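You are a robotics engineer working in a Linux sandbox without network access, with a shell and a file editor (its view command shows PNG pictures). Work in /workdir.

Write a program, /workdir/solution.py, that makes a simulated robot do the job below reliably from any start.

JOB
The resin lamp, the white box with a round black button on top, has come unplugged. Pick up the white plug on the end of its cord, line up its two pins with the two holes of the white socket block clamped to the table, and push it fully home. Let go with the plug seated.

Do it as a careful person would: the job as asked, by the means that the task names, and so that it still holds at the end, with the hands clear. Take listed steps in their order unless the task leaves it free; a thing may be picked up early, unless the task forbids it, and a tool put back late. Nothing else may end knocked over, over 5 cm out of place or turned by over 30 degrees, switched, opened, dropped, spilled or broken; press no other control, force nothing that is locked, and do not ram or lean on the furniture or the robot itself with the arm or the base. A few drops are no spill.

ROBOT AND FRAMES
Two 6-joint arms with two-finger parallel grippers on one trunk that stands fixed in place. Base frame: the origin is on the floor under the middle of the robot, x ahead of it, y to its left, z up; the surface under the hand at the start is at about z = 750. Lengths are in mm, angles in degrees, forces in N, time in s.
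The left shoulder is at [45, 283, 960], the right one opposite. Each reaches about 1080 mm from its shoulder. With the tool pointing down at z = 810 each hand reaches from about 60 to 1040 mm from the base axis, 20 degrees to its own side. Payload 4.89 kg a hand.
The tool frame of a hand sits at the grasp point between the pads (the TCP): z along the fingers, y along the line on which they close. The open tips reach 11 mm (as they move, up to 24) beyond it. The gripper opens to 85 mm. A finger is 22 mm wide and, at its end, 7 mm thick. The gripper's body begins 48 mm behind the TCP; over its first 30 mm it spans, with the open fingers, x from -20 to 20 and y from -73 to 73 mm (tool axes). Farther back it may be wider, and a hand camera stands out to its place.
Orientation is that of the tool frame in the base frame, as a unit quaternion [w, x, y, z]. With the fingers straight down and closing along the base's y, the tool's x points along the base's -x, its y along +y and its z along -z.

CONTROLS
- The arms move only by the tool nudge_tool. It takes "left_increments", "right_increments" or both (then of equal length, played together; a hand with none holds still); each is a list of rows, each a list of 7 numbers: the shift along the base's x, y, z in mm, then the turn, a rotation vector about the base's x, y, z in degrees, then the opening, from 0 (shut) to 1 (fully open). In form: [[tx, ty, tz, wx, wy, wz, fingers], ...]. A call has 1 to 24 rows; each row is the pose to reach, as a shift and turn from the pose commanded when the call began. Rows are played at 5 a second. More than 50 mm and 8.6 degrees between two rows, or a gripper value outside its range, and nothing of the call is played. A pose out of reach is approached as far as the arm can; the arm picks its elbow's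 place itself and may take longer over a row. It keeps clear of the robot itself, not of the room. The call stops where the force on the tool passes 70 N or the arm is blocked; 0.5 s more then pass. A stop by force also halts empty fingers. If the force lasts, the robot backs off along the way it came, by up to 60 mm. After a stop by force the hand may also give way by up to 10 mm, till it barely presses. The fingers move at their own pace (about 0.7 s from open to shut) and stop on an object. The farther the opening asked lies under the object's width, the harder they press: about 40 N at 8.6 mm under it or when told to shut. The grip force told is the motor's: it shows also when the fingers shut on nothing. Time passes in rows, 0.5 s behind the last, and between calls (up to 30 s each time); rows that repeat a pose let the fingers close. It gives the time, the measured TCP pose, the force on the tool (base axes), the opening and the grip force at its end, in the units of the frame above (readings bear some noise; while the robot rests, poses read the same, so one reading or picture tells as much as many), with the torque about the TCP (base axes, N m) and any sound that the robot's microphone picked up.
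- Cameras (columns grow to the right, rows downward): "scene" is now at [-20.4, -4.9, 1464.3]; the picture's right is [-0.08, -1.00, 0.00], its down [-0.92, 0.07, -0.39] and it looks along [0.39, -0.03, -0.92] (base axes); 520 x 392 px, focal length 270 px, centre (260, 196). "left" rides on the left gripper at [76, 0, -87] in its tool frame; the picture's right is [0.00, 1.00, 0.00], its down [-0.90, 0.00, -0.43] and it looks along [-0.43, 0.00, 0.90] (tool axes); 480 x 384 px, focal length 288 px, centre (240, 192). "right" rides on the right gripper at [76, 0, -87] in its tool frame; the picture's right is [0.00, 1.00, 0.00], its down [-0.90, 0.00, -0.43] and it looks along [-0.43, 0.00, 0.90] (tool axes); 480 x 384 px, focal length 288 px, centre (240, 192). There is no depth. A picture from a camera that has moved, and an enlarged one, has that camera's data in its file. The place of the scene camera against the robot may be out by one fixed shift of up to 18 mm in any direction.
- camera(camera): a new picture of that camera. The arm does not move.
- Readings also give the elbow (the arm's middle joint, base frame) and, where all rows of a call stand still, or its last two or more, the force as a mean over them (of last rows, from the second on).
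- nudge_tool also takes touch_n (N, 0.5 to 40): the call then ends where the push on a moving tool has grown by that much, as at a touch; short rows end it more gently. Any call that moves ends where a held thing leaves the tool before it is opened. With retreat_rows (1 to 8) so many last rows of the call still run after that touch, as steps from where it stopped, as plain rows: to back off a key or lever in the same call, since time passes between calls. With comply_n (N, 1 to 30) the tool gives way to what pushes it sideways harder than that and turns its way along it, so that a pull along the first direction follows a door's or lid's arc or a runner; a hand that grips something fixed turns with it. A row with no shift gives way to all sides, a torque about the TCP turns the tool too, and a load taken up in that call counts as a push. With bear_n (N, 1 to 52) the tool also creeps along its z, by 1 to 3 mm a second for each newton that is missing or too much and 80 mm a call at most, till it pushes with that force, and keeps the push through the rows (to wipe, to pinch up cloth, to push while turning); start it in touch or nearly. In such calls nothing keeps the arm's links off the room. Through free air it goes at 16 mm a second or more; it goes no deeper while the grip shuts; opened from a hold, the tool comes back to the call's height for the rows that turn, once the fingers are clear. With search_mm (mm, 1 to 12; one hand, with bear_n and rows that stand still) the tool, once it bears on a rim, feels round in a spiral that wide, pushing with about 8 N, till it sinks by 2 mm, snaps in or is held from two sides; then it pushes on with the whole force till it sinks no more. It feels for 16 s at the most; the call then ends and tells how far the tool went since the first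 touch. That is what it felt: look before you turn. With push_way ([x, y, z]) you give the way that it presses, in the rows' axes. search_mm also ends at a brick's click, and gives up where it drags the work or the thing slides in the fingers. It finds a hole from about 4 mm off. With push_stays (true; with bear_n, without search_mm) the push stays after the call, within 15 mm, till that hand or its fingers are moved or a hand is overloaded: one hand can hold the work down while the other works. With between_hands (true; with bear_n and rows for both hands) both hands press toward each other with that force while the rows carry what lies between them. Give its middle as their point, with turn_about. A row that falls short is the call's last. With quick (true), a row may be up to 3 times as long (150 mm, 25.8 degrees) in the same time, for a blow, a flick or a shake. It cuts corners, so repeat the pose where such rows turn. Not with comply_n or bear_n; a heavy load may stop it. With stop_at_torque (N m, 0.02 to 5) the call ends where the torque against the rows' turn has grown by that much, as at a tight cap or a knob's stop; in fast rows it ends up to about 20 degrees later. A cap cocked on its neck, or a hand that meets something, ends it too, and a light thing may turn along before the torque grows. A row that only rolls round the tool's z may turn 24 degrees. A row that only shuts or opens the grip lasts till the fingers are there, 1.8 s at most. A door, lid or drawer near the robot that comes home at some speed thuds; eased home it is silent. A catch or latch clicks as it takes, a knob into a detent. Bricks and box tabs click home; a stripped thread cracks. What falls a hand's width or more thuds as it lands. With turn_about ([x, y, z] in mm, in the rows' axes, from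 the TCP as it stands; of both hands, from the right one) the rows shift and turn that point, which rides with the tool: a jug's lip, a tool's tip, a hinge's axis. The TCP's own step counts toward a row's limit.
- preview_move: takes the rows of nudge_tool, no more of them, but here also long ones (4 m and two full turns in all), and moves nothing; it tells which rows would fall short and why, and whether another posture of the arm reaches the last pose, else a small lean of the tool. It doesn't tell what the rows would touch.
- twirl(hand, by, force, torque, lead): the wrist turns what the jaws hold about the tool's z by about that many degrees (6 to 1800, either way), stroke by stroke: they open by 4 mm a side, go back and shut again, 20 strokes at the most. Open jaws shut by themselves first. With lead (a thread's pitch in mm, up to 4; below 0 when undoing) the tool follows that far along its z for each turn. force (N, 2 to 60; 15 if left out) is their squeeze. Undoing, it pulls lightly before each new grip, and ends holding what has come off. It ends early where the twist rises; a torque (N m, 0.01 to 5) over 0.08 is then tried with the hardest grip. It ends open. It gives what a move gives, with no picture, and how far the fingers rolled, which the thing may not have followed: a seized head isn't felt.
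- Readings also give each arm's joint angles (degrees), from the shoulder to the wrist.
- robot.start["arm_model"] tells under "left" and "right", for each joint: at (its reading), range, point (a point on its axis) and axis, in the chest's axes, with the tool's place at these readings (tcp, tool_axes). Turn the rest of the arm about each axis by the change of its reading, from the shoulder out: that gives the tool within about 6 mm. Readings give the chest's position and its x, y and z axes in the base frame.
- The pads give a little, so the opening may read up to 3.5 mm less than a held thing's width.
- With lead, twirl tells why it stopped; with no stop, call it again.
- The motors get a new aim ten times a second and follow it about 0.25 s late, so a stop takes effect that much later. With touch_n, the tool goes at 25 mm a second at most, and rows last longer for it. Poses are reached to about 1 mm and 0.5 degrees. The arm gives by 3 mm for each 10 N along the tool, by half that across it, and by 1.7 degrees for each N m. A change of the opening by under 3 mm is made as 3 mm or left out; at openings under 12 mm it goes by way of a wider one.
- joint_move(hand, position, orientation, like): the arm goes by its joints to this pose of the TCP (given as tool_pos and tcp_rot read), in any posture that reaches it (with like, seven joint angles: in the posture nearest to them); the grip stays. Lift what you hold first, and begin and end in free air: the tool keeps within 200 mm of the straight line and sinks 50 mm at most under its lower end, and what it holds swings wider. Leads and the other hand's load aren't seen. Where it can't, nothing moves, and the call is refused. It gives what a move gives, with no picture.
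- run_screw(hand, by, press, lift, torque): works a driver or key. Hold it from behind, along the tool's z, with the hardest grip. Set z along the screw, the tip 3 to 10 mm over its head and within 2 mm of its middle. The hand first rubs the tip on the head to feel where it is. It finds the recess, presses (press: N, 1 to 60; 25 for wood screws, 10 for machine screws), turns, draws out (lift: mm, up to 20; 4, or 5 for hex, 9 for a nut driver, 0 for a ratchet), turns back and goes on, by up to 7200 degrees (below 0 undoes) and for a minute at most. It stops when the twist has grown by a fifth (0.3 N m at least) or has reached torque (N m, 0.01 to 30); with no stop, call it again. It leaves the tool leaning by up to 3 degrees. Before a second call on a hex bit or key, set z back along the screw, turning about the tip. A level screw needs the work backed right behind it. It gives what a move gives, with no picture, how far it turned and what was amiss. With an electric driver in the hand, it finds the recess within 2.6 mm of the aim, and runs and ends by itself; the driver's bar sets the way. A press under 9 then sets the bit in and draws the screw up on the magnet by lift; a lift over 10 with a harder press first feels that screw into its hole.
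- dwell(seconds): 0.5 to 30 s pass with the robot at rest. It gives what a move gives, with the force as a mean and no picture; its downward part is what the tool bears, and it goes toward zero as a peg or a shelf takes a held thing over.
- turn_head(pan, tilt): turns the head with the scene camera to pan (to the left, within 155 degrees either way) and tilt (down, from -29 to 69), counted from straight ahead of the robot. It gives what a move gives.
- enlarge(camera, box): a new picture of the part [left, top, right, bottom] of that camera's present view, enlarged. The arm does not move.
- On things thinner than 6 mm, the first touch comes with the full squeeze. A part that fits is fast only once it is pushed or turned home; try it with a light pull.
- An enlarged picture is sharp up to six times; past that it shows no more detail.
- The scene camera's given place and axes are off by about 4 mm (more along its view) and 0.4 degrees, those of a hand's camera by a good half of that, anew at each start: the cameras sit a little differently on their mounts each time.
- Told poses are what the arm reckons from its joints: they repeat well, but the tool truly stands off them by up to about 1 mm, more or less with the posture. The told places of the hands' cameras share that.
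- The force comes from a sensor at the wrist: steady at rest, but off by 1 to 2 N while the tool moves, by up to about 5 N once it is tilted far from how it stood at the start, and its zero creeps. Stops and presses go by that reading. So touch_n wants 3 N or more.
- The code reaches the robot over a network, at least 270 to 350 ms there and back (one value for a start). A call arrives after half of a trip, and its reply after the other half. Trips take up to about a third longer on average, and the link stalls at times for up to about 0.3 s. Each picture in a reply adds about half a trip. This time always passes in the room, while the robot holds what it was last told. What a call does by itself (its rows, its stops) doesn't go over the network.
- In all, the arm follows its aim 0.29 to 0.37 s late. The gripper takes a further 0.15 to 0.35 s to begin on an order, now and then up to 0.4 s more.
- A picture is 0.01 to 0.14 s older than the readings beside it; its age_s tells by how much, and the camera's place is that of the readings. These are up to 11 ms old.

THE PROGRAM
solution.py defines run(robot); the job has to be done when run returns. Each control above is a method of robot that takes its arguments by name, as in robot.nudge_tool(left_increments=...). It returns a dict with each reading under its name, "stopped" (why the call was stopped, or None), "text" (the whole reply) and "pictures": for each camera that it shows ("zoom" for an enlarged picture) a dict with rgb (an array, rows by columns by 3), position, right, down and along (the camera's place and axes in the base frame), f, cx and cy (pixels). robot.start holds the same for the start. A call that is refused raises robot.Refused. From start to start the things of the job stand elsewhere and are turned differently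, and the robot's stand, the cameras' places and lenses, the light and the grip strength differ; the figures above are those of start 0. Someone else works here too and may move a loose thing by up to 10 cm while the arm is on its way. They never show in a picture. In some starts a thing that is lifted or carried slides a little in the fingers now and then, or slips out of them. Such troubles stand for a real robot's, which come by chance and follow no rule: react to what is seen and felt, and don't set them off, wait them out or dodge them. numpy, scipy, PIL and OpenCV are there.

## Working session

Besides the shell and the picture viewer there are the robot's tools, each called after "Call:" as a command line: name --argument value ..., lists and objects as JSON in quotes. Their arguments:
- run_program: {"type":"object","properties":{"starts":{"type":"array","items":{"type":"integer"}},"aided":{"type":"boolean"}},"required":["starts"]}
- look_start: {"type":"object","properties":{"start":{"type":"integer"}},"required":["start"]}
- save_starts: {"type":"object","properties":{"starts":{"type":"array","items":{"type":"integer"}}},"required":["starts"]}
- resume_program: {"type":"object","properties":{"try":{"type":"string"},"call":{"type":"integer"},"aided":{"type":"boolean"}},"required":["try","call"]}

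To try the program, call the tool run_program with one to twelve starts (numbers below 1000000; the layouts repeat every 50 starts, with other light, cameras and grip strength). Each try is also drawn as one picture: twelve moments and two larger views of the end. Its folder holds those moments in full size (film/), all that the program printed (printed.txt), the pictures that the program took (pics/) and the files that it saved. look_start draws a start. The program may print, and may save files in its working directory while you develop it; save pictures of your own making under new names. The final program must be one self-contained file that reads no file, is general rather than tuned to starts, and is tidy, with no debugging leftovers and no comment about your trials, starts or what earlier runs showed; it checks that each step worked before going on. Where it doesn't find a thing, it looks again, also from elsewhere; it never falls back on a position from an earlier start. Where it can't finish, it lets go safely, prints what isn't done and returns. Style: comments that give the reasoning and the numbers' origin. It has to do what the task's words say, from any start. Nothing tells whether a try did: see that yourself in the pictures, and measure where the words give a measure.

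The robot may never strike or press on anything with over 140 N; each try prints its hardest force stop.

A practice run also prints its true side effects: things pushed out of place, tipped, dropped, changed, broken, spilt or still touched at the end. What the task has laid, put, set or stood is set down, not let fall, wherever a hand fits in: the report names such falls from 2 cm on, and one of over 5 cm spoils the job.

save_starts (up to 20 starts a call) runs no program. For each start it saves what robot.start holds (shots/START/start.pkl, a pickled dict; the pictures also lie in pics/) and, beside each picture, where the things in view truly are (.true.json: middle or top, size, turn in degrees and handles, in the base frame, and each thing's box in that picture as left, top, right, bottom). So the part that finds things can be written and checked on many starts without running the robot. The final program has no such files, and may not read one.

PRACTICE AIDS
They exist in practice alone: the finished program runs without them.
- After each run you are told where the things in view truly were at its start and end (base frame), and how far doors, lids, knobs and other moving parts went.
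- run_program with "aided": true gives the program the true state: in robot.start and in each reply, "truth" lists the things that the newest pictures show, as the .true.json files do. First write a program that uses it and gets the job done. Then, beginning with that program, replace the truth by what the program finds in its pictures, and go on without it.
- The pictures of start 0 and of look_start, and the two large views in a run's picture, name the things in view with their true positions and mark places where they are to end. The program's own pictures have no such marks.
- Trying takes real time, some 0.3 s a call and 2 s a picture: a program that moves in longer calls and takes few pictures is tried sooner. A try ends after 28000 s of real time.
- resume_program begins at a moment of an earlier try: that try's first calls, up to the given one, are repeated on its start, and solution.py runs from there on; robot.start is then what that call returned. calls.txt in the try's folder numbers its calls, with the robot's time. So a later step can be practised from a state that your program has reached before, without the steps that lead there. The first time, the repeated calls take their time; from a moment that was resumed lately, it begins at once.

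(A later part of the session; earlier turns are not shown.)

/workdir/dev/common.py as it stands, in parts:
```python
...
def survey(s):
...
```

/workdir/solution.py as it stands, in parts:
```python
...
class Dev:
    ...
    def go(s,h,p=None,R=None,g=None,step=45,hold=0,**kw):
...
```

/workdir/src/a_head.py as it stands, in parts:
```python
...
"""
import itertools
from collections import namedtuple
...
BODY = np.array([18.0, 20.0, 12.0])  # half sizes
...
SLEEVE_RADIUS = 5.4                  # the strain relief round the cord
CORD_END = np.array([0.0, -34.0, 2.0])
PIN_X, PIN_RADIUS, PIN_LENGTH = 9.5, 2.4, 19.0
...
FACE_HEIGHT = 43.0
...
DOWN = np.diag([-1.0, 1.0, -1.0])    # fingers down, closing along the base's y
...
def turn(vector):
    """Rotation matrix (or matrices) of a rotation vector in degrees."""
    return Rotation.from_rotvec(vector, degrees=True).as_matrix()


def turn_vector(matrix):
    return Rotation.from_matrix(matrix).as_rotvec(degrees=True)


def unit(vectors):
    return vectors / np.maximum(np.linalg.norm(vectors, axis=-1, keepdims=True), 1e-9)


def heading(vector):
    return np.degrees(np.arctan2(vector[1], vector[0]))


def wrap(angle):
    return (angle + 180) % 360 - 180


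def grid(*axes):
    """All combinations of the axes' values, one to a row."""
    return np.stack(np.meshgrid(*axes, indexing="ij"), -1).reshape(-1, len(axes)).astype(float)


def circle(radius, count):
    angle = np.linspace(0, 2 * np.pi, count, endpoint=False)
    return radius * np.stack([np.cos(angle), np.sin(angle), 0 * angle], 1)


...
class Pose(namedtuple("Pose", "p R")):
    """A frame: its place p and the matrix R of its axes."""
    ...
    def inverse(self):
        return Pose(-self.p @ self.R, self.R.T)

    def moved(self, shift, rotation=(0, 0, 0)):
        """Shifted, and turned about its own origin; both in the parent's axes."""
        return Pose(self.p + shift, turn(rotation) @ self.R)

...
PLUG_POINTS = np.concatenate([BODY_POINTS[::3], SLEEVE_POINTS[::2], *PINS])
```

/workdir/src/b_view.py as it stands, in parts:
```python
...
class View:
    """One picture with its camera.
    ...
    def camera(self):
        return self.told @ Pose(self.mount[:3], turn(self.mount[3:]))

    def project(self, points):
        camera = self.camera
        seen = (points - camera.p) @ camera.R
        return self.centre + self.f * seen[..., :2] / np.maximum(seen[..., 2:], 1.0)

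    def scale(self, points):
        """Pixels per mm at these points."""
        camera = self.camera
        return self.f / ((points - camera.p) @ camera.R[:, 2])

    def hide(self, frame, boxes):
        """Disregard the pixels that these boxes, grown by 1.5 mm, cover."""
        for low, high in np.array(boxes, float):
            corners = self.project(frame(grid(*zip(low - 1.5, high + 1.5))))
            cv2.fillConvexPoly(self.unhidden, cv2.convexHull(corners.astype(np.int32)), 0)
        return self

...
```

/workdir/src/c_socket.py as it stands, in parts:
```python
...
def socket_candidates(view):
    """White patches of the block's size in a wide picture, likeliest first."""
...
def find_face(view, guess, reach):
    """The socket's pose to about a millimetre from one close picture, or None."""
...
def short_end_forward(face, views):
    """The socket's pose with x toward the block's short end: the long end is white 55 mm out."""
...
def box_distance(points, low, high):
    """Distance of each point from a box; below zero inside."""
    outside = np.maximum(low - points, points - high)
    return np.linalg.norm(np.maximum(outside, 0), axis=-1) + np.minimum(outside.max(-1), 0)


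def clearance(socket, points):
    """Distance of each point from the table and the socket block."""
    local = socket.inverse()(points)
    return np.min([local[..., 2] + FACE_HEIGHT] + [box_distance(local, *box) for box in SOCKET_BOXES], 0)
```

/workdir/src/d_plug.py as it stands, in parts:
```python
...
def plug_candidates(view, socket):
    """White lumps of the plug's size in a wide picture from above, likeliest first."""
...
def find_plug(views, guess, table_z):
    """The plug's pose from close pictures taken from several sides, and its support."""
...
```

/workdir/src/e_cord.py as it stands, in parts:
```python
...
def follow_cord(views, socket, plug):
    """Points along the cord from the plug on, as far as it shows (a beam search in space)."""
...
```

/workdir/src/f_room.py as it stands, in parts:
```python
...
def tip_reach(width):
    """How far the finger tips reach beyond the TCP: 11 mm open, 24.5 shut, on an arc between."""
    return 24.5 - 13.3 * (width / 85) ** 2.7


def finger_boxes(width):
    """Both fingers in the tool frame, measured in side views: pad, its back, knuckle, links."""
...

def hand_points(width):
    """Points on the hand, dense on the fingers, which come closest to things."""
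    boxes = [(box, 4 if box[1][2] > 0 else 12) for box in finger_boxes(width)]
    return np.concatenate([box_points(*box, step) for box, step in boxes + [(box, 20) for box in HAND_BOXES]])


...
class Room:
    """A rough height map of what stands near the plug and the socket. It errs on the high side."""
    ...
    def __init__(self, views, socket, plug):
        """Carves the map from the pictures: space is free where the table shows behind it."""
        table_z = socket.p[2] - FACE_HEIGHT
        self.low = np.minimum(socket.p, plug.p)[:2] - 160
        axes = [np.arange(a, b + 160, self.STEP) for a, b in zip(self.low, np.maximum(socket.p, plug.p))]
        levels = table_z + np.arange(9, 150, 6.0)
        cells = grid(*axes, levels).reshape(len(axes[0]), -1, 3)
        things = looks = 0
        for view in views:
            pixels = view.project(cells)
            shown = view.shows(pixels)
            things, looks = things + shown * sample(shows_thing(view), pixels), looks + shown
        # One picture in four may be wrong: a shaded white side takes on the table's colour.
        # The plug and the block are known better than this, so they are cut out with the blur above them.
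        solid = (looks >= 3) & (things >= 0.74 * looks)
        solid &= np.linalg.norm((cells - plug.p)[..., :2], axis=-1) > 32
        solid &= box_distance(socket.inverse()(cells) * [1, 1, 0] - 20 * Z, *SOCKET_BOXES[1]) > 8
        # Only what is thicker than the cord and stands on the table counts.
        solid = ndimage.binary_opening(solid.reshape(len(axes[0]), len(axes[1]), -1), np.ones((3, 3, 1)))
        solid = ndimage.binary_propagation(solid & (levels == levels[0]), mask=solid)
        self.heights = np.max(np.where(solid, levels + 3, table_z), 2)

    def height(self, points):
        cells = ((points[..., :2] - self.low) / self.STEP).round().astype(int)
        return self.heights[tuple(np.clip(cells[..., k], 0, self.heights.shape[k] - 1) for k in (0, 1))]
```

View /workdir/pics/a.png

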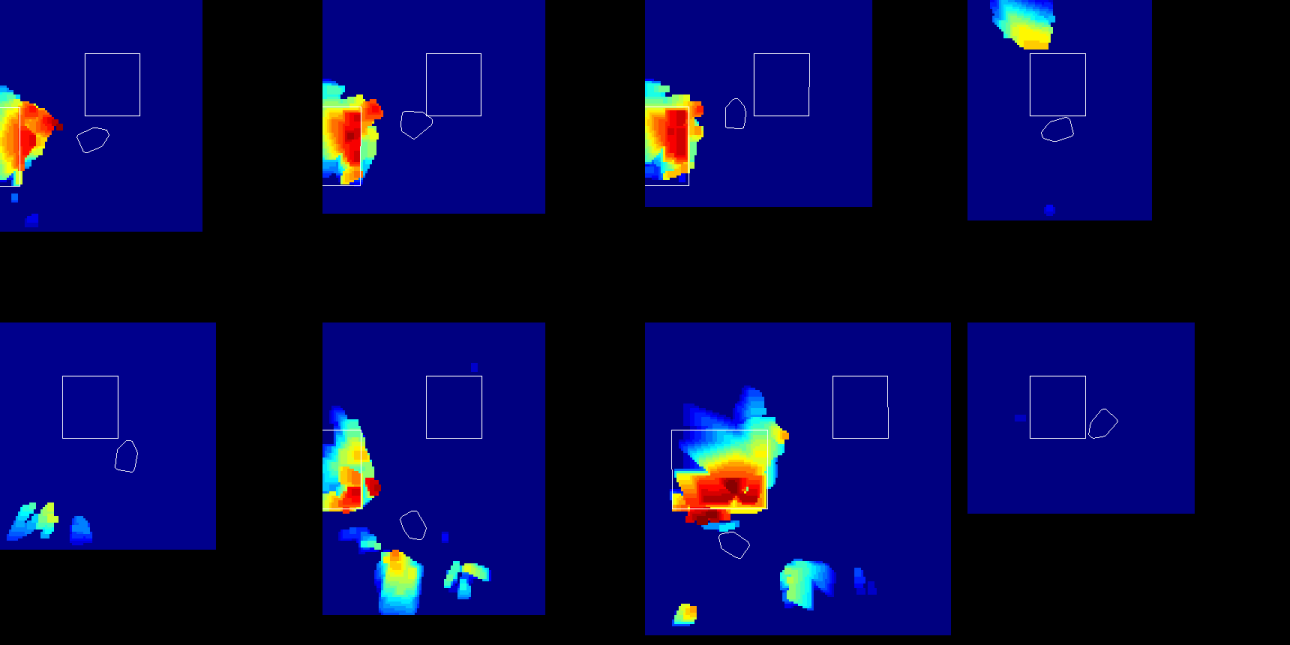

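```bash
cd /workdir && python - <<'EOF'
def sub(path,old,new,count=1):
    s=open(path).read(); assert old in s,(path,old); open(path,'w').write(s.replace(old,new,count))
sub('src/f_room.py','''        solid = ndimage.binary_propagation(solid & (levels == levels[0]), mask=solid)
''','''        solid &= np.cumsum(~solid, 2) <= 2
''')
EOF
cat > src/g_hand.py <<'EOF'


# ---------------------------------------------------------------- moving and looking

WRIST_RANGE = 162.0      # the last joint turns 175 degrees either way from the arm's heading


class Trouble(Exception):
    """A step did not work out; the text says which."""


def tool_axes(angles):
    """The tool's axes from its lean (x and y of a rotation vector) and its spin about the vertical."""
    return turn(angles * (X + Y)) @ turn(angles * Z) @ DOWN


def enlarged(robot, camera, view, point, reach):
    """A close picture of all within reach of a point; view is the camera as it stands."""
    half = np.clip(reach * view.scale(point) / view.size[1], 1 / 12, 0.5) * view.size    # sharp up to six times
    low = np.clip(view.project(point) - half, 0, view.size - 2 * half)
    box = [int(round(edge)) for edge in (*low, *(low + 2 * half))]
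    return View(robot.enlarge(camera=camera, box=box)["pictures"]["zoom"], view.mount)


class Hand:
    """One arm with its gripper and its camera."""

    def __init__(self, robot, side):
        self.robot, self.side = robot, side
        self.shoulder = np.array([45.0, 283.0 if side == "left" else -283.0, 960.0])
        self.read(robot.start)
        self.opening = self.width
        self.view = View(robot.start["pictures"][side], np.zeros(6))
        self.camera = self.pose.inverse() @ self.view.told

    def read(self, reply):
        w, x, y, z = reply[self.side + "_tcp_rot"]
        self.pose = Pose(np.array(reply[self.side + "_tool_pos"], float),
                         Rotation.from_quat([x, y, z, w]).as_matrix())
        self.force = np.array(reply[self.side + "_ft_force"], float)
        self.width = reply[self.side + "_gripper_width"]
        self.stopped, self.text = reply["stopped"], reply["text"]

    def facing(self, point):
        return heading(point - self.shoulder)

    def angles(self, pose):
        """The inverse of tool_axes, with the spin counted the way that the wrist can turn."""
        down = pose.R[:, 2]
        lean = unit(np.cross(down, Z)) * np.degrees(np.arccos(np.clip(-down[2], -1, 1)))
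        spin = heading((turn(-lean) @ pose.R @ DOWN)[:, 0])
        return lean + (self.facing(pose.p) + wrap(spin - self.facing(pose.p))) * Z

    def can_spin_to(self, pose):
        return abs(self.angles(pose)[2] - self.facing(pose.p)) < WRIST_RANGE

    def line(self, start, end, pivot=np.zeros(3), step=40.0):
        """Poses after start up to end; the tool's point pivot goes straight. Steps stay within a row's limits."""
        first, last = self.angles(start), self.angles(end)
        way = end(pivot) - start(pivot)
        count = int(max(np.linalg.norm(way) / step, np.abs(last - first)[2] / 7.5 + np.hypot(*(last - first)[:2]) / 7.5)) + 1
        poses = []
        for share in np.arange(1, count + 1) / count:
            axes = tool_axes(first + share * (last - first))
            poses.append(Pose(start(pivot) + share * way - axes @ pivot, axes))
        return poses

    def play(self, poses, **options):
        """One call through these poses. Rows count from the measured pose, so errors don't add up."""
        rows = [[*map(float, pose.p - self.pose.p), *map(float, turn_vector(pose.R @ self.pose.R.T)),
                 min(self.opening / 85, 1.0)] for pose in poses]
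        self.read(self.robot.nudge_tool(**{self.side + "_increments": rows}, **options))

    def move(self, target, pivot=np.zeros(3), step=40.0, **options):
        """Go straight to a pose, and tell whether the tool got there."""
        poses = self.line(self.pose, target, pivot, step)
        for first in range(0, len(poses), 21):       # 21 rows turn by less than half a turn
            rows = poses[first:first + 21]
            self.play(rows + rows[-1:], **options)   # the repeated row lets the arm catch up
            if self.stopped:
                return False
        distance, angle = self.pose.gap(target)
        return distance < 5 and angle < 3

    def grip(self, opening):
        self.opening = opening
        self.play([self.pose])

    def wide_view(self):
        picture = self.robot.camera(camera=self.side)["pictures"][self.side]
        return View(picture, self.view.mount).hide(self.pose, finger_boxes(self.width))

    def close_view(self, point, reach):
        self.view.told = self.pose @ self.camera
        return enlarged(self.robot, self.side, self.view, point, reach)
EOF
cat > src/h_plan.py <<'EOF'


# ---------------------------------------------------------------- choosing a grasp

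# tool: the tool's pose in the plug's frame; width: of what the pads hold; opening: on the way in.
Grasp = namedtuple("Grasp", "tool width opening cost")
# pick: the tool's pose; goal: where the plug is to go; seat: whether that is the socket.
Plan = namedtuple("Plan", "grasp pick goal seat")

HOVER = 4.0              # the pins' tips over the face before they go in
EASY_DEPTH = 12.0        # so far the pins go in with a light push
MOST_LEAN = 42.0         # beyond this the knuckles come lower than the finger tips


def grasps():
    """All ways to hold the plug: by the body's flat sides or, where that can't be, by the sleeve."""
    body = [(2 * BODY[0], shift * Y, roll, pitch, 6.0, 0.5 * abs(roll) + 0.2 * abs(pitch) + abs(shift))
            for shift, roll, pitch in grid((0, -7, 7), (0, -10, 10, -20, 20), np.arange(-60, 61, 10))]
    # The pad's edge stays 2 mm off the body, also where the finger is pitched.
    sleeve = [(2 * SLEEVE_RADIUS, CORD_END + (1 - abs(pitch) / 8) * Y, roll, pitch, 5.0, 45 + 0.2 * abs(pitch))
              for roll, pitch in grid(np.arange(-180, 180, 10), (0, 15, 30))]
    found = []
    for (width, middle, roll, pitch, depth, cost), side, (room, narrow) in itertools.product(
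            body + sleeve, (90, -90), ((22, 0), (11, 8))):
        axes = turn(roll * Y) @ turn(pitch * X) @ turn(side * Z) @ DOWN
        tool = Pose(middle + (depth - tip_reach(width)) * axes[:, 2], axes)
        found.append(Grasp(tool, width, width + room, cost + narrow))
    return found


def plug_over(socket, cord_side, gap):
    """The plug lined up with the holes, its cord toward cord_side * x, its body this far over the face."""
    return socket @ Pose((BODY[2] + gap) * Z, turn(90 * cord_side * Z))


def lean_of(pose):
    return np.degrees(np.arccos(np.clip(-pose.R[2, 2], -1, 1)))


class Planner:
    """Chooses how to take the plug and which way round to put it in."""

    def __init__(self, hand, socket, plug, cord, room):
        self.hand, self.socket, self.plug, self.cord, self.room = hand, socket, plug, cord, room
        # The whole cord is 310 mm long. If much less shows, it is caught under the block.
        self.caught = len(cord) * CORD_STEP < 220
        # How far the cord leaves the plug to the left of the straight way to its other end.
        bearings = np.degrees(np.unwrap(np.arctan2(*(cord - plug.p).T[1::-1])))
        self.bulge = bearings[0] - bearings[-1]

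    def turning_cost(self, pick, place, goal):
        """Turning is to be short, and must not wind a free cord into a loop."""
        spin = self.hand.angles(place)[2] - self.hand.angles(pick)[2]
        swing = wrap(heading(self.cord[-1] - goal.p) - heading(self.cord[-1] - self.plug.p))
        wound = 0 if self.caught else max(abs(self.bulge + spin - swing) - 150, 0)
        return 0.08 * abs(spin) + wound

    def picking_cost(self, grasp, pick):
        """Grows as the hand comes near things; infinite where it would meet the table or the block."""
        shut, open_ = pick(hand_points(grasp.width)), pick(hand_points(grasp.opening))
        points = np.concatenate([shut, open_, open_ - 20 * pick.R[:, 2]])
        gap = clearance(self.socket, points).min()
        if gap < 2:
            return np.inf
        buried = np.clip(self.room.height(points) + 5 - points[:, 2], 0, 20)
        cord = pick.inverse()(self.cord[2:])
        on_cord = sum((box_distance(cord, *box) < CORD_RADIUS).sum() for box in finger_boxes(grasp.opening))
        return 3 * max(7 - gap, 0) + 2 * np.sqrt(buried.mean() * 100) + 8 * on_cord

    def seating_options(self, grasp, pick):
        """The ways round that the plug can go into the socket from this grasp, each with its cost."""
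        for cord_side in (1,) if self.caught else (1, -1):
            goal = plug_over(self.socket, cord_side, PIN_LENGTH - EASY_DEPTH)
            place = goal @ grasp.tool
            # A lean to the right would bring the hand between the plug and the other hand's camera.
            if lean_of(place) < 31 and place.R[1, 2] < 0.27 and self.hand.can_spin_to(place):
                yield 0.5 * lean_of(place) + self.turning_cost(pick, place, goal), goal, True

    def righting_options(self, grasp, pick):
        """The plug turned as far upright as this grasp allows, and set down before the block."""
        righting = unit(np.cross(self.plug.R[:, 2], Z)) * np.degrees(np.arccos(self.plug.R[2, 2]))
        for share in np.linspace(1, 0.3, 8):
            axes = turn(share * righting) @ self.plug.R
            spot = self.socket([125, 0, -FACE_HEIGHT])
            goal = Pose(spot - (PLUG_POINTS @ axes[2]).min() * Z, axes)
            if lean_of(goal @ grasp.tool) < MOST_LEAN and self.hand.can_spin_to(goal @ grasp.tool):
                yield 200 + (1 - share) * np.linalg.norm(righting), goal, False
                break

    def plan(self, failed):
        """The cheapest plan whose pick is unlike the tool poses that failed before."""
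        options = []
        for grasp in grasps():
            pick = self.plug @ grasp.tool
            if lean_of(pick) < MOST_LEAN and self.hand.can_spin_to(pick):
                cost = grasp.cost + 0.3 * lean_of(pick) + sum(
                    40 * (distance < 15 and angle < 15) for distance, angle in map(pick.gap, failed))
                options += [(cost + more, Plan(grasp, pick, goal, seat)) for more, goal, seat in
                            (*self.seating_options(grasp, pick), *self.righting_options(grasp, pick))]
        best, best_cost = None, np.inf
        for cost, plan in sorted(options, key=lambda option: option[0]):
            if cost >= best_cost:
                break
            cost += self.picking_cost(plan.grasp, plan.pick)
            if cost < best_cost and clearance(self.socket, (plan.goal @ plan.grasp.tool)(hand_points(plan.grasp.opening))).min() > 1:
                best, best_cost = plan, cost
        if best is None:
            raise Trouble("there is no room for the fingers round the plug")
        return best
EOF
sed -i 's/^def hand_points(width):/@functools.lru_cache(maxsize=None)\ndef hand_points(width):/' src/f_room.py
sed -i 's/^import itertools/import functools\nimport itertools/' src/a_head.py
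cat > dev/t_plan.py <<'EOF'
exec(open('dev/common.py').read())
class R: pass
for s in [1,4,5,13,18,19,24,26]:
    L,T,zz,full,S=survey(s); t=T['resin lamp plug']
    r=R(); r.start=pickle.load(open(f'shots/{s}/start.pkl','rb')); h=Hand(r,'left')
    pose,sup=find_plug(zz[1:5],np.array([*t['centre'][:2],775]),750)
    room=Room(full,S,pose); c=follow_cord(full,S,pose); t0=time.time(); P=Planner(h,S,pose,c,room); p=P.plan([])
    g=p.grasp
    print(s,'caught',P.caught,'bulge',round(P.bulge),'w',g.width,g.opening,'cost',g.cost,'tool',g.tool.p,'pick',h.angles(p.pick),'place',h.angles(p.goal@g.tool),'cord',round(heading(-p.goal.R[:,1])),p.seat,round(P.picking_cost(g,p.pick),1),round(time.time()-t0,1))
EOF
python dev/t_plan.py
```

```text
1 caught True bulge 8 w 36.0 58.0 cost 7.0 tool [ 0.    7.   17.19] pick [  2.62   0.88 -67.2 ] place [   0.      0.   -179.79] cord 0 True 0.0 0.1
4 caught True bulge -3 w 36.0 58.0 cost 5.0 tool [-2.99  0.   16.93] pick [  6.1  -36.79 -93.34] place [  10.     -0.01 -180.07] cord 0 True 9.8 0.1
5 caught False bulge -109 w 36.0 47.0 cost 27.0 tool [ 5.79  9.99 15.91] pick [  20.05  -23.13 -173.86] place [-19.82 -10.16   1.63] cord 0 True 93.1 0.3
13 caught True bulge -2 w 10.8 32.8 cost 45.0 tool [  3.38 -33.    21.15] pick [ -6.04   8.69 -73.32] place [-10.    -0.02   0.11] cord 0 True 0.0 0.3
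18 caught False bulge -97 w 36.0 58.0 cost 0.0 tool [ 0.    0.   17.19] pick [ 0.24  0.22 -9.59] place [-0.   -0.    0.16] cord -180 True 0.0 0.1
19 caught False bulge -186 w 36.0 58.0 cost 6.0 tool [ 0.    8.6  14.89] pick [  -5.2     9.29 -150.55] place [-0.02 30.    0.03] cord -180 True 3.1 0.2
24 caught False bulge 76 w 36.0 58.0 cost 0.0 tool [ 0.    0.   17.19] pick [-18.66  12.47  56.3 ] place [-0.   -0.    0.14] cord -180 True 0.0 0.2
26 caught True bulge 31 w 36.0 47.0 cost 15.0 tool [ 0.    7.   17.19] pick [  0.55  -0.79 -42.27] place [ 0.   -0.    0.04] cord 0 True 5.4 0.1
```

```bash
cd /workdir && cat > src/i_job.py <<'EOF'


# ---------------------------------------------------------------- the job

SURVEY_HEIGHT = 205.0    # of the TCP over the table: above all that stands on the bench
GOOD_SUPPORT = 0.7       # a true fit has over 0.85 of its outline on edges, a false one under 0.5


class Job:
    def __init__(self, robot):
        self.robot = robot
        self.hand, self.observer = Hand(robot, "left"), Hand(robot, "right")
        self.socket, self.socket_views = None, []
        self.held = None                 # the plug's pose in the tool frame, while it is held
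        self.watching = False            # whether the right hand is at its post beside the socket
        self.failed = []                 # tool poses at which a pick went wrong

    # ------------------------------------------------------------ getting about

    def rise(self, hand, height=SURVEY_HEIGHT):
        if hand.pose.p[2] < TABLE_Z + height - 5:
            hand.move(hand.pose.moved((TABLE_Z + height - hand.pose.p[2]) * Z))

    def travel(self, hand, target):
        """To a pose by way of the free air over the bench."""
        self.rise(hand)
        above = target.moved(max(TABLE_Z + SURVEY_HEIGHT - target.p[2], 0) * Z)
        return hand.move(above) and (above.p[2] == target.p[2] or hand.move(target, step=25))

    def park_observer(self):
        """Out to the right, clear of the left arm and of the head's view."""
        if self.watching:
            self.rise(self.observer, 280)
        self.watching = False
        self.observer.move(Pose(self.observer.shoulder + [430, -170, 120], DOWN))

    def post_observer(self):
        """Put the right camera 330 mm beside the socket and 22 degrees up: it sees under the plug from there."""
        if not self.watching:
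            along = turn(-22 * X) @ Y
            camera = Pose(self.socket.p + 20 * Z - 330 * along, np.stack([-X, np.cross(X, along), along], 1))
            self.watching = True
            if not self.travel(self.observer, camera @ self.observer.camera.inverse()):
                raise Trouble("the right hand did not get to where it sees the socket")

    def circle_round(self, point, reach):
        """Wide and close pictures of a point from four sides: the camera sits 76 mm off the tool's axis."""
        hand = self.hand
        spins = hand.facing(point) + np.array([-135, -45, 45, 135])
        wide, close = [], []
        for spin in spins if hand.angles(hand.pose)[2] < spins.mean() else spins[::-1]:
            self.travel(hand, Pose(np.append(point[:2], TABLE_Z + SURVEY_HEIGHT), tool_axes(spin * Z)))
            wide.append(hand.wide_view())
            close.append(hand.close_view(point, reach))
        return wide, close

    # ------------------------------------------------------------ finding things

    def measure_socket(self, guess):
        """Fit the socket and the left camera's mount together; whether that worked."""
        wide, close = self.circle_round(guess, 60)
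        faces = [face for face in (find_face(view, guess, 35) for view in close) if face]
        if not faces:
            return False
        # The socket is level. Its height and the camera's cannot be told apart, so the table's settles it.
        socket, support = fit(socket_outlines, short_end_forward(faces[0], wide), close, (5, 4, 2.5, 1.5, 0.8, 0.8),
                              [5, 5, 1.5, 0.01, 0.01, 5], [1.5, 1.5, 1.5, 0.2, 0.2, 0.2])
        if support < GOOD_SUPPORT:
            self.hand.view.mount[:] = 0
            return False
        self.socket, self.socket_views = socket, wide
        return True

    def find_socket(self):
        for head in (None, (0, 60), (30, 60), (-30, 60), (0, 45)):
            if head:
                self.robot.turn_head(pan=head[0], tilt=head[1])
                self.travel(self.hand, Pose(self.hand.shoulder + [430, 200, 120], DOWN))
            scene = View(self.robot.camera(camera="scene")["pictures"]["scene"], np.zeros(6))
            for guess in socket_candidates(scene)[:3]:
                face = find_face(enlarged(self.robot, "scene", scene, guess, 90), guess, 50)
                if face and self.measure_socket(face.p):
                    return
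        raise Trouble("the socket was not found")

    def find_plug(self):
        """The plug's pose and the wide pictures of its surroundings."""
        hand = self.hand
        # First over the table just behind the block, then round about it.
        for spot in ((140, -40), (140, -200), (60, 120), (0, -100), (140, -40)):
            above = self.socket([*spot, 300])
            self.travel(hand, Pose(above, tool_axes(-15 * Y)))
            overview = hand.wide_view()
            for guess in plug_candidates(overview, self.socket)[:2]:
                wide, close = self.circle_round(guess, 55)
                plug, support = find_plug(close, guess, self.socket.p[2] - FACE_HEIGHT)
                if support > GOOD_SUPPORT:
                    return plug, wide + [overview] + self.socket_views
        raise Trouble("the plug was not found")

    def side_view(self):
        """A close picture of the socket's face from the right, its camera set true on the ring."""
        view = self.observer.close_view(self.socket.p + 22 * Z, 48)
        view.hide(self.hand.pose, finger_boxes(self.hand.width))
        fit(socket_outlines, self.socket, [view], (6, 3, 1.5, 0.8), [0.01] * 6, [2, 2, 2, 0.25, 0.25, 0.25])
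        return view

    def check_grip(self, grasp):
        """Measure anew how the plug sits in the fingers: it may slide, or turn between the pads."""
        hand = self.hand
        if hand.width < grasp.width - 6:
            self.held = None
            raise Trouble("the plug slipped out of the fingers")
        expected = hand.pose @ self.held
        views = [hand.close_view(expected([0, -6, -3]), 40)] + ([self.side_view()] if self.watching else [])
        best, best_support = None, 0.0
        for slide, pitch in ((0, 0), (0, 15), (0, -15), (6, 0), (6, 20), (6, -20), (0, 35), (0, -35)):
            guess = expected.moved(slide * hand.pose.R[:, 2], pitch * hand.pose.R[:, 1])
            plug, support = fit(outlines_with_pins, guess, views, (4, 3, 2, 1.2, 0.8), [3, 3, 3, 6, 6, 6])
            if support > best_support + 0.02:
                best, best_support = plug, support
            if best_support > 0.85:
                break
        if best_support > 0.55:
            self.held = hand.pose.inverse() @ best
        return best_support

    # ------------------------------------------------------------ handling the plug

    def pick_up(self, plug, plan):
        hand, grasp = self.hand, plan.grasp
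        hand.opening = grasp.opening
        if not self.travel(hand, plan.pick.moved(-60 * plan.pick.R[:, 2])):
            self.failed.append(plan.pick)
            raise Trouble("the hand did not get over the plug")
        # Someone may have moved the plug meanwhile.
        view = hand.close_view(plug.p, 45).hide(hand.pose, finger_boxes(hand.width))
        seen, support = fit(plug_outlines, plug, [view], (3, 2, 1.2, 0.8), [1.5, 1.5, 0.5, 1, 1, 2])
        if support < 0.55 or seen.gap(plug)[0] > 4:
            raise Trouble("the plug is no longer where it was")
        pick = seen @ grasp.tool
        if not hand.move(pick, step=10, touch_n=6):
            self.failed.append(plan.pick)
            raise Trouble("the fingers met something on the way to the plug")
        hand.grip(0)
        if abs(hand.width - grasp.width) > 5:
            self.failed.append(plan.pick)
            raise Trouble("the fingers did not close on the plug")
        self.held = hand.pose.inverse() @ seen
        self.check_grip(grasp)

    def bring(self, plug, grasp, most=10.0):
        """Move the held plug to a pose, its cord's end in a straight line, and check the grip."""
        target = plug @ self.held.inverse()
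        arrived = self.hand.move(target, pivot=self.held(CORD_END), step=15, touch_n=most)
        self.check_grip(grasp)
        return arrived

    def sweeps_clear(self, start, end, grasp):
        """Whether the held plug and the hand pass the table and the block between two poses of the plug."""
        points = np.concatenate([self.held(PLUG_POINTS), hand_points(grasp.width)])
        tools = self.hand.line(start @ self.held.inverse(), end @ self.held.inverse(), self.held(CORD_END), 6)
        return all(clearance(self.socket, tool(points)).min() > 2 for tool in tools[len(tools) // 4:])

    def carry(self, plan, planner):
        """Bring the plug over the holes without pulling the cord tight or laying it over the face."""
        plug = self.hand.pose @ self.held
        hover = plan.goal.moved((EASY_DEPTH + HOVER) * Z)
        if planner.caught:
            # Little cord is free. So stay low, and turn the plug right over where the cord comes out.
            stage = hover.moved(26 * self.socket.R[:, 0] + 2 * Z)
            across = (stage(CORD_END) - plug(CORD_END)) * (X + Y)
        else:
            # High enough to lift the cord off the block, and to pass over what stands on the way.
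            way = np.linspace(plug.p, hover.p, 30)[:, None] + circle(35, 8)
            height = np.clip(planner.room.height(way).max() + 10 - self.socket.p[2], 35, 65)
            stage, across = hover.moved(height * Z), np.zeros(3)
        lift = (stage(PLUG_POINTS)[:, 2].min() - plug(PLUG_POINTS)[:, 2].min()) * Z
        for share in (1, 0.75, 0.5, 0.25, 0):
            lifted = plug.moved(lift + share * across)
            if self.sweeps_clear(plug, lifted, plan.grasp):
                break
        for pose in (lifted, stage):
            if not any(self.bring(pose, plan.grasp, 14 if planner.caught else 8) for _ in range(2)):
                raise Trouble("the cord or something else held the plug back")
        self.post_observer()
        self.check_grip(plan.grasp)

    def line_up(self, plan):
        """Move the pins over the holes till both cameras agree that they are there."""
        hover = plan.goal.moved((EASY_DEPTH + HOVER) * Z)
        for _ in range(5):
            self.bring(hover, plan.grasp, 14)
            plug = self.hand.pose @ self.held
            if np.linalg.norm((plug(PIN_MIDDLE) - hover(PIN_MIDDLE))[:2]) < 0.8 and plug.gap(hover)[1] < 2:
                return

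    def gap_under(self, plug):
        """How far the plug's body is from the face; infinite unless its pins are in the holes."""
        tips, middle = self.socket.inverse()(plug([PIN_MIDDLE, -BODY[2] * Z]))
        return middle[2] if tips[2] < -4 and np.linalg.norm(tips[:2]) < 4 else np.inf

    def push(self, force, **options):
        self.hand.play([self.hand.pose] * 8, bear_n=force, push_way=[0, 0, -1], **options)

    def insert(self, plan):
        """Feel the pins into the holes, and push as far as this grasp allows."""
        hand = self.hand
        for _ in range(3):
            self.line_up(plan)
            hand.move(hand.pose.moved(-(HOVER + EASY_DEPTH) * Z), step=2, touch_n=7)
            if self.gap_under(hand.pose @ self.held) == np.inf:
                self.push(15, search_mm=4)
            self.check_grip(plan.grasp)
            gap = self.gap_under(hand.pose @ self.held)
            if gap < np.inf:
                break
            hand.move(hand.pose.moved(HOVER * Z))
        else:
            raise Trouble("the pins did not go into the holes")
        # The sleeve is too far off the pins to push by, and the finger tips must not land on the face first.
        fingers = hand.pose.moved(-gap * Z)(hand_points(hand.width))
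        if plan.grasp.width > BODY[0] and clearance(self.socket, fingers).min() > 1:
            self.push(40)

    def let_go(self, opening):
        """Open the fingers and draw them back along their length."""
        hand = self.hand
        hand.grip(opening)
        self.held = None
        hand.move(hand.pose.moved(-45 * hand.pose.R[:, 2]), step=15)

    def set_down(self, opening):
        """Lower the held plug till it stands on something, and let go."""
        hand = self.hand
        drop = hand.pose(self.held(PLUG_POINTS))[:, 2].min() - (self.socket.p[2] - FACE_HEIGHT)
        hand.move(hand.pose.moved(-(drop + 2) * Z), step=5, touch_n=5)
        self.let_go(opening)

    def seen_gap(self, goal):
        """Look from the side at the plug in the socket, with the left hand off it."""
        self.post_observer()
        views = [self.side_view(), self.hand.close_view(goal.p, 45).hide(self.hand.pose, finger_boxes(self.hand.width))]
        plug, support = max((fit(plug_outlines, goal.moved(z * Z), views, (3, 2, 1.2, 0.8), [1, 1, 3, 3, 3, 2])
                             for z in (-7, -3, 1, 5)), key=lambda f: f[1])
        return self.gap_under(plug) if support > 0.55 else np.inf

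    def press_home(self, gap):
        """Push on the plug's back with the shut finger tips."""
        hand = self.hand
        top = self.socket((gap + 2 * BODY[2] + tip_reach(0)) * Z)
        axes = tool_axes((-180 if hand.angles(hand.pose)[2] < -90 else 0) * Z)
        hand.opening = 0
        hand.move(Pose(top + 25 * Z, axes))
        hand.move(Pose(top - 4 * Z, axes), step=3, touch_n=5)
        self.push(42)
        hand.move(Pose(top + 50 * Z, axes), step=15)
        hand.grip(60)

    def attempt(self):
        """One go from looking for the plug to letting go of it; whether it is then seen to be home."""
        plug, views = self.find_plug()
        if self.gap_under(plug) < np.inf:
            goal = plug_over(self.socket, -np.sign(plug.R[:, 1] @ self.socket.R[:, 0]), PIN_LENGTH - EASY_DEPTH)
        else:
            planner = Planner(self.hand, self.socket, plug, follow_cord(views, self.socket, plug),
                              Room(views, self.socket, plug))
            plan = planner.plan(self.failed)
            goal = plan.goal
            self.pick_up(plug, plan)
            if not plan.seat:
                self.bring(plug.moved(25 * Z), plan.grasp)
                self.bring(goal.moved(25 * Z), plan.grasp)
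                self.set_down(plan.grasp.opening)
                return False
            self.carry(plan, planner)
            self.insert(plan)
            self.let_go(plan.grasp.opening)
        for _ in range(3):
            gap = self.seen_gap(goal)
            if gap == np.inf:
                raise Trouble("the plug did not stay in the socket")
            if gap < 1.2:
                return True
            self.press_home(gap)
        raise Trouble("the plug did not go fully home")

    def back_off(self):
        """Leave the plug standing somewhere, and take the left hand up."""
        if self.held is not None:
            self.set_down(self.hand.width + 16)
        elif self.hand.pose.p[2] < TABLE_Z + 130:
            self.let_go(max(self.hand.opening, self.hand.width + 12))
        self.rise(self.hand)

    def do(self):
        self.park_observer()
        self.find_socket()
        for _ in range(6):
            try:
                if self.attempt():
                    return
            except Trouble as trouble:
                print(f"Starting over: {trouble}.")
                self.back_off()
            self.park_observer()
            self.hand.opening = 85
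        raise Trouble("all attempts are used up")


def run(robot):
    job = Job(robot)
    try:
        job.do()
        print("The plug is home.")
    except (Trouble, robot.Refused) as trouble:
        print(f"The plug is not in the socket: {trouble}.")
    job.back_off()
EOF
cat > dev/trace.py <<'EOF'


# ================= DEV TRACE (not part of the final program)
import pickle, time
np.set_printoptions(precision=1, suppress=True, linewidth=200)
_log = open('trace.txt', 'w'); _replies = []; _state = {'clock': 0, 'truth': None}
def LOG(*a): print('%6.1f' % _state['clock'], *a, file=_log, flush=True)
def PZ(p): return f"{p.p} hd{heading(p.R[:,0]):.1f} z{(p.R[:2,2]*57.3)}"
class _Robot:
    def __init__(s, r): s.r = r; s.start = r.start; s.Refused = r.Refused; _replies.append(('start', {}, s.strip(r.start)))
    def strip(s, r):
        r = dict(r)
        if 'pictures' in r: r['pictures'] = {k: {**v, 'rgb': cv2.imencode('.png', v['rgb'])[1]} for k, v in r['pictures'].items()}
        return r
    def __getattr__(s, name):
        def call(**kw):
            r = getattr(s.r, name)(**kw); _replies.append((name, kw, s.strip(r))); _state['clock'] = r.get('clock', _state['clock'])
            if name == 'nudge_tool':
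                h = 'left' if 'left_increments' in kw else 'right'
                extra = [l for l in r['text'].split('\n') if not l.startswith(('left_', 'right_', 'chest', 'head', 'clock', 'stopped', 'left joints', 'right joints'))]
                o = {k: v for k, v in kw.items() if 'incr' not in k}
                if o or r['stopped'] or extra or r[h + '_gripper_force'] > 5:
                    LOG(f'  #{len(_replies)-1}', h[0], len(kw[h + '_increments']), o, r[h + '_tool_pos'], 'F', r[h + '_ft_force'], 'T', r[h + '_wrist_torque'], 'w', r[h + '_gripper_width'], r[h + '_gripper_force'], (r['stopped'] or '')[:90], extra or '')
            return r
        return call
def _wrap(cls, name, after):
    f = getattr(cls, name) if cls else globals()[name]
    def g(*a, **k):
        r = f(*a, **k); after(r, *a); return r
    setattr(cls, name, g) if cls else globals().__setitem__(name, g)
_wrap(Job, 'measure_socket', lambda r, j, g: LOG('socket', r, j.socket and PZ(j.socket), 'mount', j.hand.view.mount.round(2)))
_wrap(None, 'find_plug', lambda r, v, g, z: LOG('find_plug', g, PZ(r[0]), round(r[1], 2)))
_wrap(None, 'plug_candidates', lambda r, *a: LOG('candidates', np.array(r)[:4, :2].tolist() if r else r) if 0 else None)
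_wrap(Planner, 'plan', lambda p, s, f: LOG('plan caught', s.caught, len(s.cord) * 6, 'bulge', round(s.bulge), 'w', p.grasp.width, p.grasp.opening, 'cost', p.grasp.cost, round(s.picking_cost(p.grasp, p.pick), 1), 'tool', p.grasp.tool.p, 'pick', s.hand.angles(p.pick), 'place', s.hand.angles(p.goal @ p.grasp.tool), 'cord', round(heading(-p.goal.R[:, 1])), p.seat))
def _grip(r, j, g):
    d = g.tool @ j.held; P = j.hand.pose @ j.held
    LOG('grip', round(r, 2), 'slid', d.p, turn_vector(d.R), 'tips', j.socket.inverse()(P(PIN_MIDDLE)), 'tilt', P.R[:2, 2] * 57.3, 'hd', round(heading(P.R[:, 0]), 1), 'side' if j.watching else '')
_wrap(Job, 'check_grip', _grip)
_wrap(Job, 'seen_gap', lambda r, *a: LOG('seen_gap', round(r, 2)))
_wrap(Hand, 'move', lambda r, h, t, *a: None if r else LOG('  move fell short', h.side, np.array(h.pose.gap(t))))
_fit = fit
def fit(o, pose, views, reaches, *a):
    r = _fit(o, pose, views, reaches, *a)
    if len(views) == 1 and o in (plug_outlines, socket_outlines): LOG('  fit', o.__name__, round(r[1], 2), r[0].p - pose.p, views[0].mount if o is socket_outlines else '')
    return r
_run = run
def print(*a, **k):
    import builtins
    if 'file' not in k: LOG('PRINT', *a)
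    builtins.print(*a, **k)
def run(robot):
    try: _run(_Robot(robot))
    finally:
        LOG('cpu', round(time.process_time())); pickle.dump(_replies, open('replies.pkl', 'wb'))
EOF
cat > build.sh <<'EOF'
#!/bin/sh
# ./build.sh        -> final program;  ./build.sh dev/trace.py -> with the development trace
cd /workdir && cat src/*.py "$@" > solution.py && python -m py_compile solution.py && wc -l solution.py
EOF
chmod +x build.sh && ./build.sh dev/trace.py
```

```text
1211 solution.py
```

Call:
run_program --starts '[10,1]'

```text
start 10: the program ran to its end; ended at 269 s after 141 calls; force stops 3, the hardest at 70 N; side effects: none; picture: runs/010_start10/film.png
truly, at the start (base frame, mm): resin lamp plug middle [533.0, 42.0, 771.0], turned -165.0 degrees; socket middle [305.0, 60.0, 782.0], turned 90.0 degrees; clay roller crank middle [634.0, 193.0, 874.0], turned to 0.0 degrees (shut 0.0, open 360.0); resin lamp button middle [440.0, -140.0, 843.0], slid to -0.0 (shut 0.0, open 2.0); back roller middle [606.0, 145.0, 855.0], turned to 0.0 degrees (shut 0.0, open 360.0); resin lamp middle [405.0, -190.0, 795.0], turned 90.0 degrees; sponge middle [615.0, -35.0, 766.0]; resin lamp drawer middle [442.0, -190.0, 774.0], slid to 0.0 (shut 0.0, open 100.0); resin lamp cord middle [449.0, 21.0, 762.0]; rinsing cup middle [675.0, -272.0, 788.0], turned 90.0 degrees; resin pot lid middle [528.0, -309.0, 779.0], turned 90.0 degrees; resin pot middle [528.0, -309.0, 765.0], turned 90.0 degrees; pink polymer clay slab middle [740.0, -30.0, 754.0], turned 96.0 degrees; green paint pot lid middle [551.0, -369.0, 779.0], turned 90.0 degrees; yellow clay ball middle [634.0, -350.0, 763.0]; green paint pot middle [551.0, -369.0, 765.0], turned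 90.0 degrees
truly, at the end (base frame, mm): resin lamp plug middle [535.0, 43.0, 771.0], turned -162.0 degrees; socket middle [305.0, 60.0, 782.0], turned 90.0 degrees; back roller middle [606.0, 145.0, 855.0], turned to 0.0 degrees (shut 0.0, open 360.0); clay roller crank middle [634.0, 193.0, 874.0], turned to 0.0 degrees (shut 0.0, open 360.0); resin lamp cord middle [449.0, 21.0, 761.0]; sponge middle [615.0, -35.0, 766.0]; paint brush middle [376.0, -585.0, 837.0], turned 90.0 degrees; paint brush middle [341.0, -556.0, 837.0], turned 90.0 degrees; banding wheel plate middle [385.0, -415.0, 800.0], turned to -0.0 degrees (shut 0.0, open 360.0); pink polymer clay slab middle [740.0, -30.0, 754.0], turned 96.0 degrees; blue paint pot lid middle [522.0, -438.0, 779.0], turned 90.0 degrees; resin lamp middle [405.0, -190.0, 795.0], turned 90.0 degrees; resin lamp drawer middle [442.0, -190.0, 774.0], slid to 0.0 (shut 0.0, open 100.0); red paint pot lid middle [562.0, -492.0, 779.0], turned 90.0 degrees; paint brush middle [334.0, -600.0, 838.0], turned 91.0 degrees; green paint pot lid middle [551.0, -369.0, 779.0], turned 90.0 degrees
truly, parts that move: clay roller crank turns from 0 (shut) to 360 (open) degrees: 0 at the start, 0 to 0 on the way, 0 at the end; resin lamp button slides from 0 (shut) to 2 (open) mm: -0 at the start, -0 to -0 on the way, -0 at the end; back roller turns from 0 (shut) to 360 (open) degrees: 0 at the start, 0 to 0 on the way, 0 at the end; resin lamp drawer slides from 0 (shut) to 100 (open) mm: 0 at the start, 0 to 0 on the way, 0 at the end; banding wheel plate turns from 0 (shut) to 360 (open) degrees: -0 at the start, -0 to -0 on the way, -0 at the end
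Starting over: the hand did not get over the plug.
Starting over: the fingers met something on the way to the plug.
Starting over: the fingers met something on the way to the plug.
Starting over: the hand did not get over the plug.
Starting over: the fingers did not close on the plug.
Starting over: the hand did not get over the plug.
The plug is not in the socket: all attempts are used up.

start 1: the program ran to its end; ended at 103 s after 61 calls; force stops 0; side effects: none; picture: runs/010_start1/film.png
truly, at the start (base frame, mm): resin lamp plug middle [394.0, 21.0, 771.0], turned -157.0 degrees; socket middle [305.0, 60.0, 782.0], turned 90.0 degrees; resin lamp button middle [440.0, -140.0, 843.0], slid to -0.0 (shut 0.0, open 2.0); back roller middle [606.0, 145.0, 855.0], turned to 0.0 degrees (shut 0.0, open 360.0); sponge middle [615.0, -35.0, 766.0]; clay roller crank middle [634.0, 193.0, 874.0], turned to 0.0 degrees (shut 0.0, open 360.0); resin lamp middle [405.0, -190.0, 795.0], turned 90.0 degrees; resin lamp drawer middle [442.0, -190.0, 774.0], slid to 0.0 (shut 0.0, open 100.0); pink polymer clay slab middle [740.0, -30.0, 754.0], turned 96.0 degrees; resin lamp cord middle [355.0, 0.0, 762.0]; rinsing cup middle [675.0, -272.0, 788.0], turned 90.0 degrees; resin pot lid middle [528.0, -309.0, 779.0], turned 90.0 degrees; resin pot middle [528.0, -309.0, 765.0], turned 90.0 degrees; green paint pot lid middle [551.0, -369.0, 779.0], turned 90.0 degrees; yellow clay ball middle [634.0, -350.0, 763.0]; green paint pot middle [551.0, -369.0, 765.0], turned 90.0 degrees
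truly, at the end (base frame, mm): resin lamp plug middle [305.0, 60.0, 796.0], turned 90.0 degrees; socket middle [305.0, 60.0, 782.0], turned 90.0 degrees; resin lamp button middle [440.0, -140.0, 843.0], slid to -0.0 (shut 0.0, open 2.0); resin lamp middle [405.0, -190.0, 795.0], turned 90.0 degrees; resin lamp cord middle [350.0, -3.0, 770.0]; resin lamp drawer middle [442.0, -190.0, 774.0], slid to 0.0 (shut 0.0, open 100.0); resin pot lid middle [528.0, -309.0, 779.0], turned 90.0 degrees; banding wheel plate middle [385.0, -415.0, 800.0], turned to -0.0 degrees (shut 0.0, open 360.0); banding wheel middle [385.0, -415.0, 770.0], turned 90.0 degrees; back roller middle [606.0, 145.0, 855.0], turned to 0.0 degrees (shut 0.0, open 360.0); sponge middle [615.0, -35.0, 766.0]; clay roller crank middle [634.0, 193.0, 874.0], turned to 0.0 degrees (shut 0.0, open 360.0); rinsing cup middle [675.0, -272.0, 788.0], turned 90.0 degrees; yellow clay ball middle [634.0, -350.0, 763.0]
truly, parts that move: resin lamp button slides from 0 (shut) to 2 (open) mm: -0 at the start, -0 to -0 on the way, -0 at the end; back roller turns from 0 (shut) to 360 (open) degrees: 0 at the start, 0 to 0 on the way, 0 at the end; clay roller crank turns from 0 (shut) to 360 (open) degrees: 0 at the start, 0 to 0 on the way, 0 at the end; resin lamp drawer slides from 0 (shut) to 100 (open) mm: 0 at the start, 0 to 0 on the way, 0 at the end; banding wheel plate turns from 0 (shut) to 360 (open) degrees: -0 at the start, -0 to -0 on the way, -0 at the end
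The plug is home.
```

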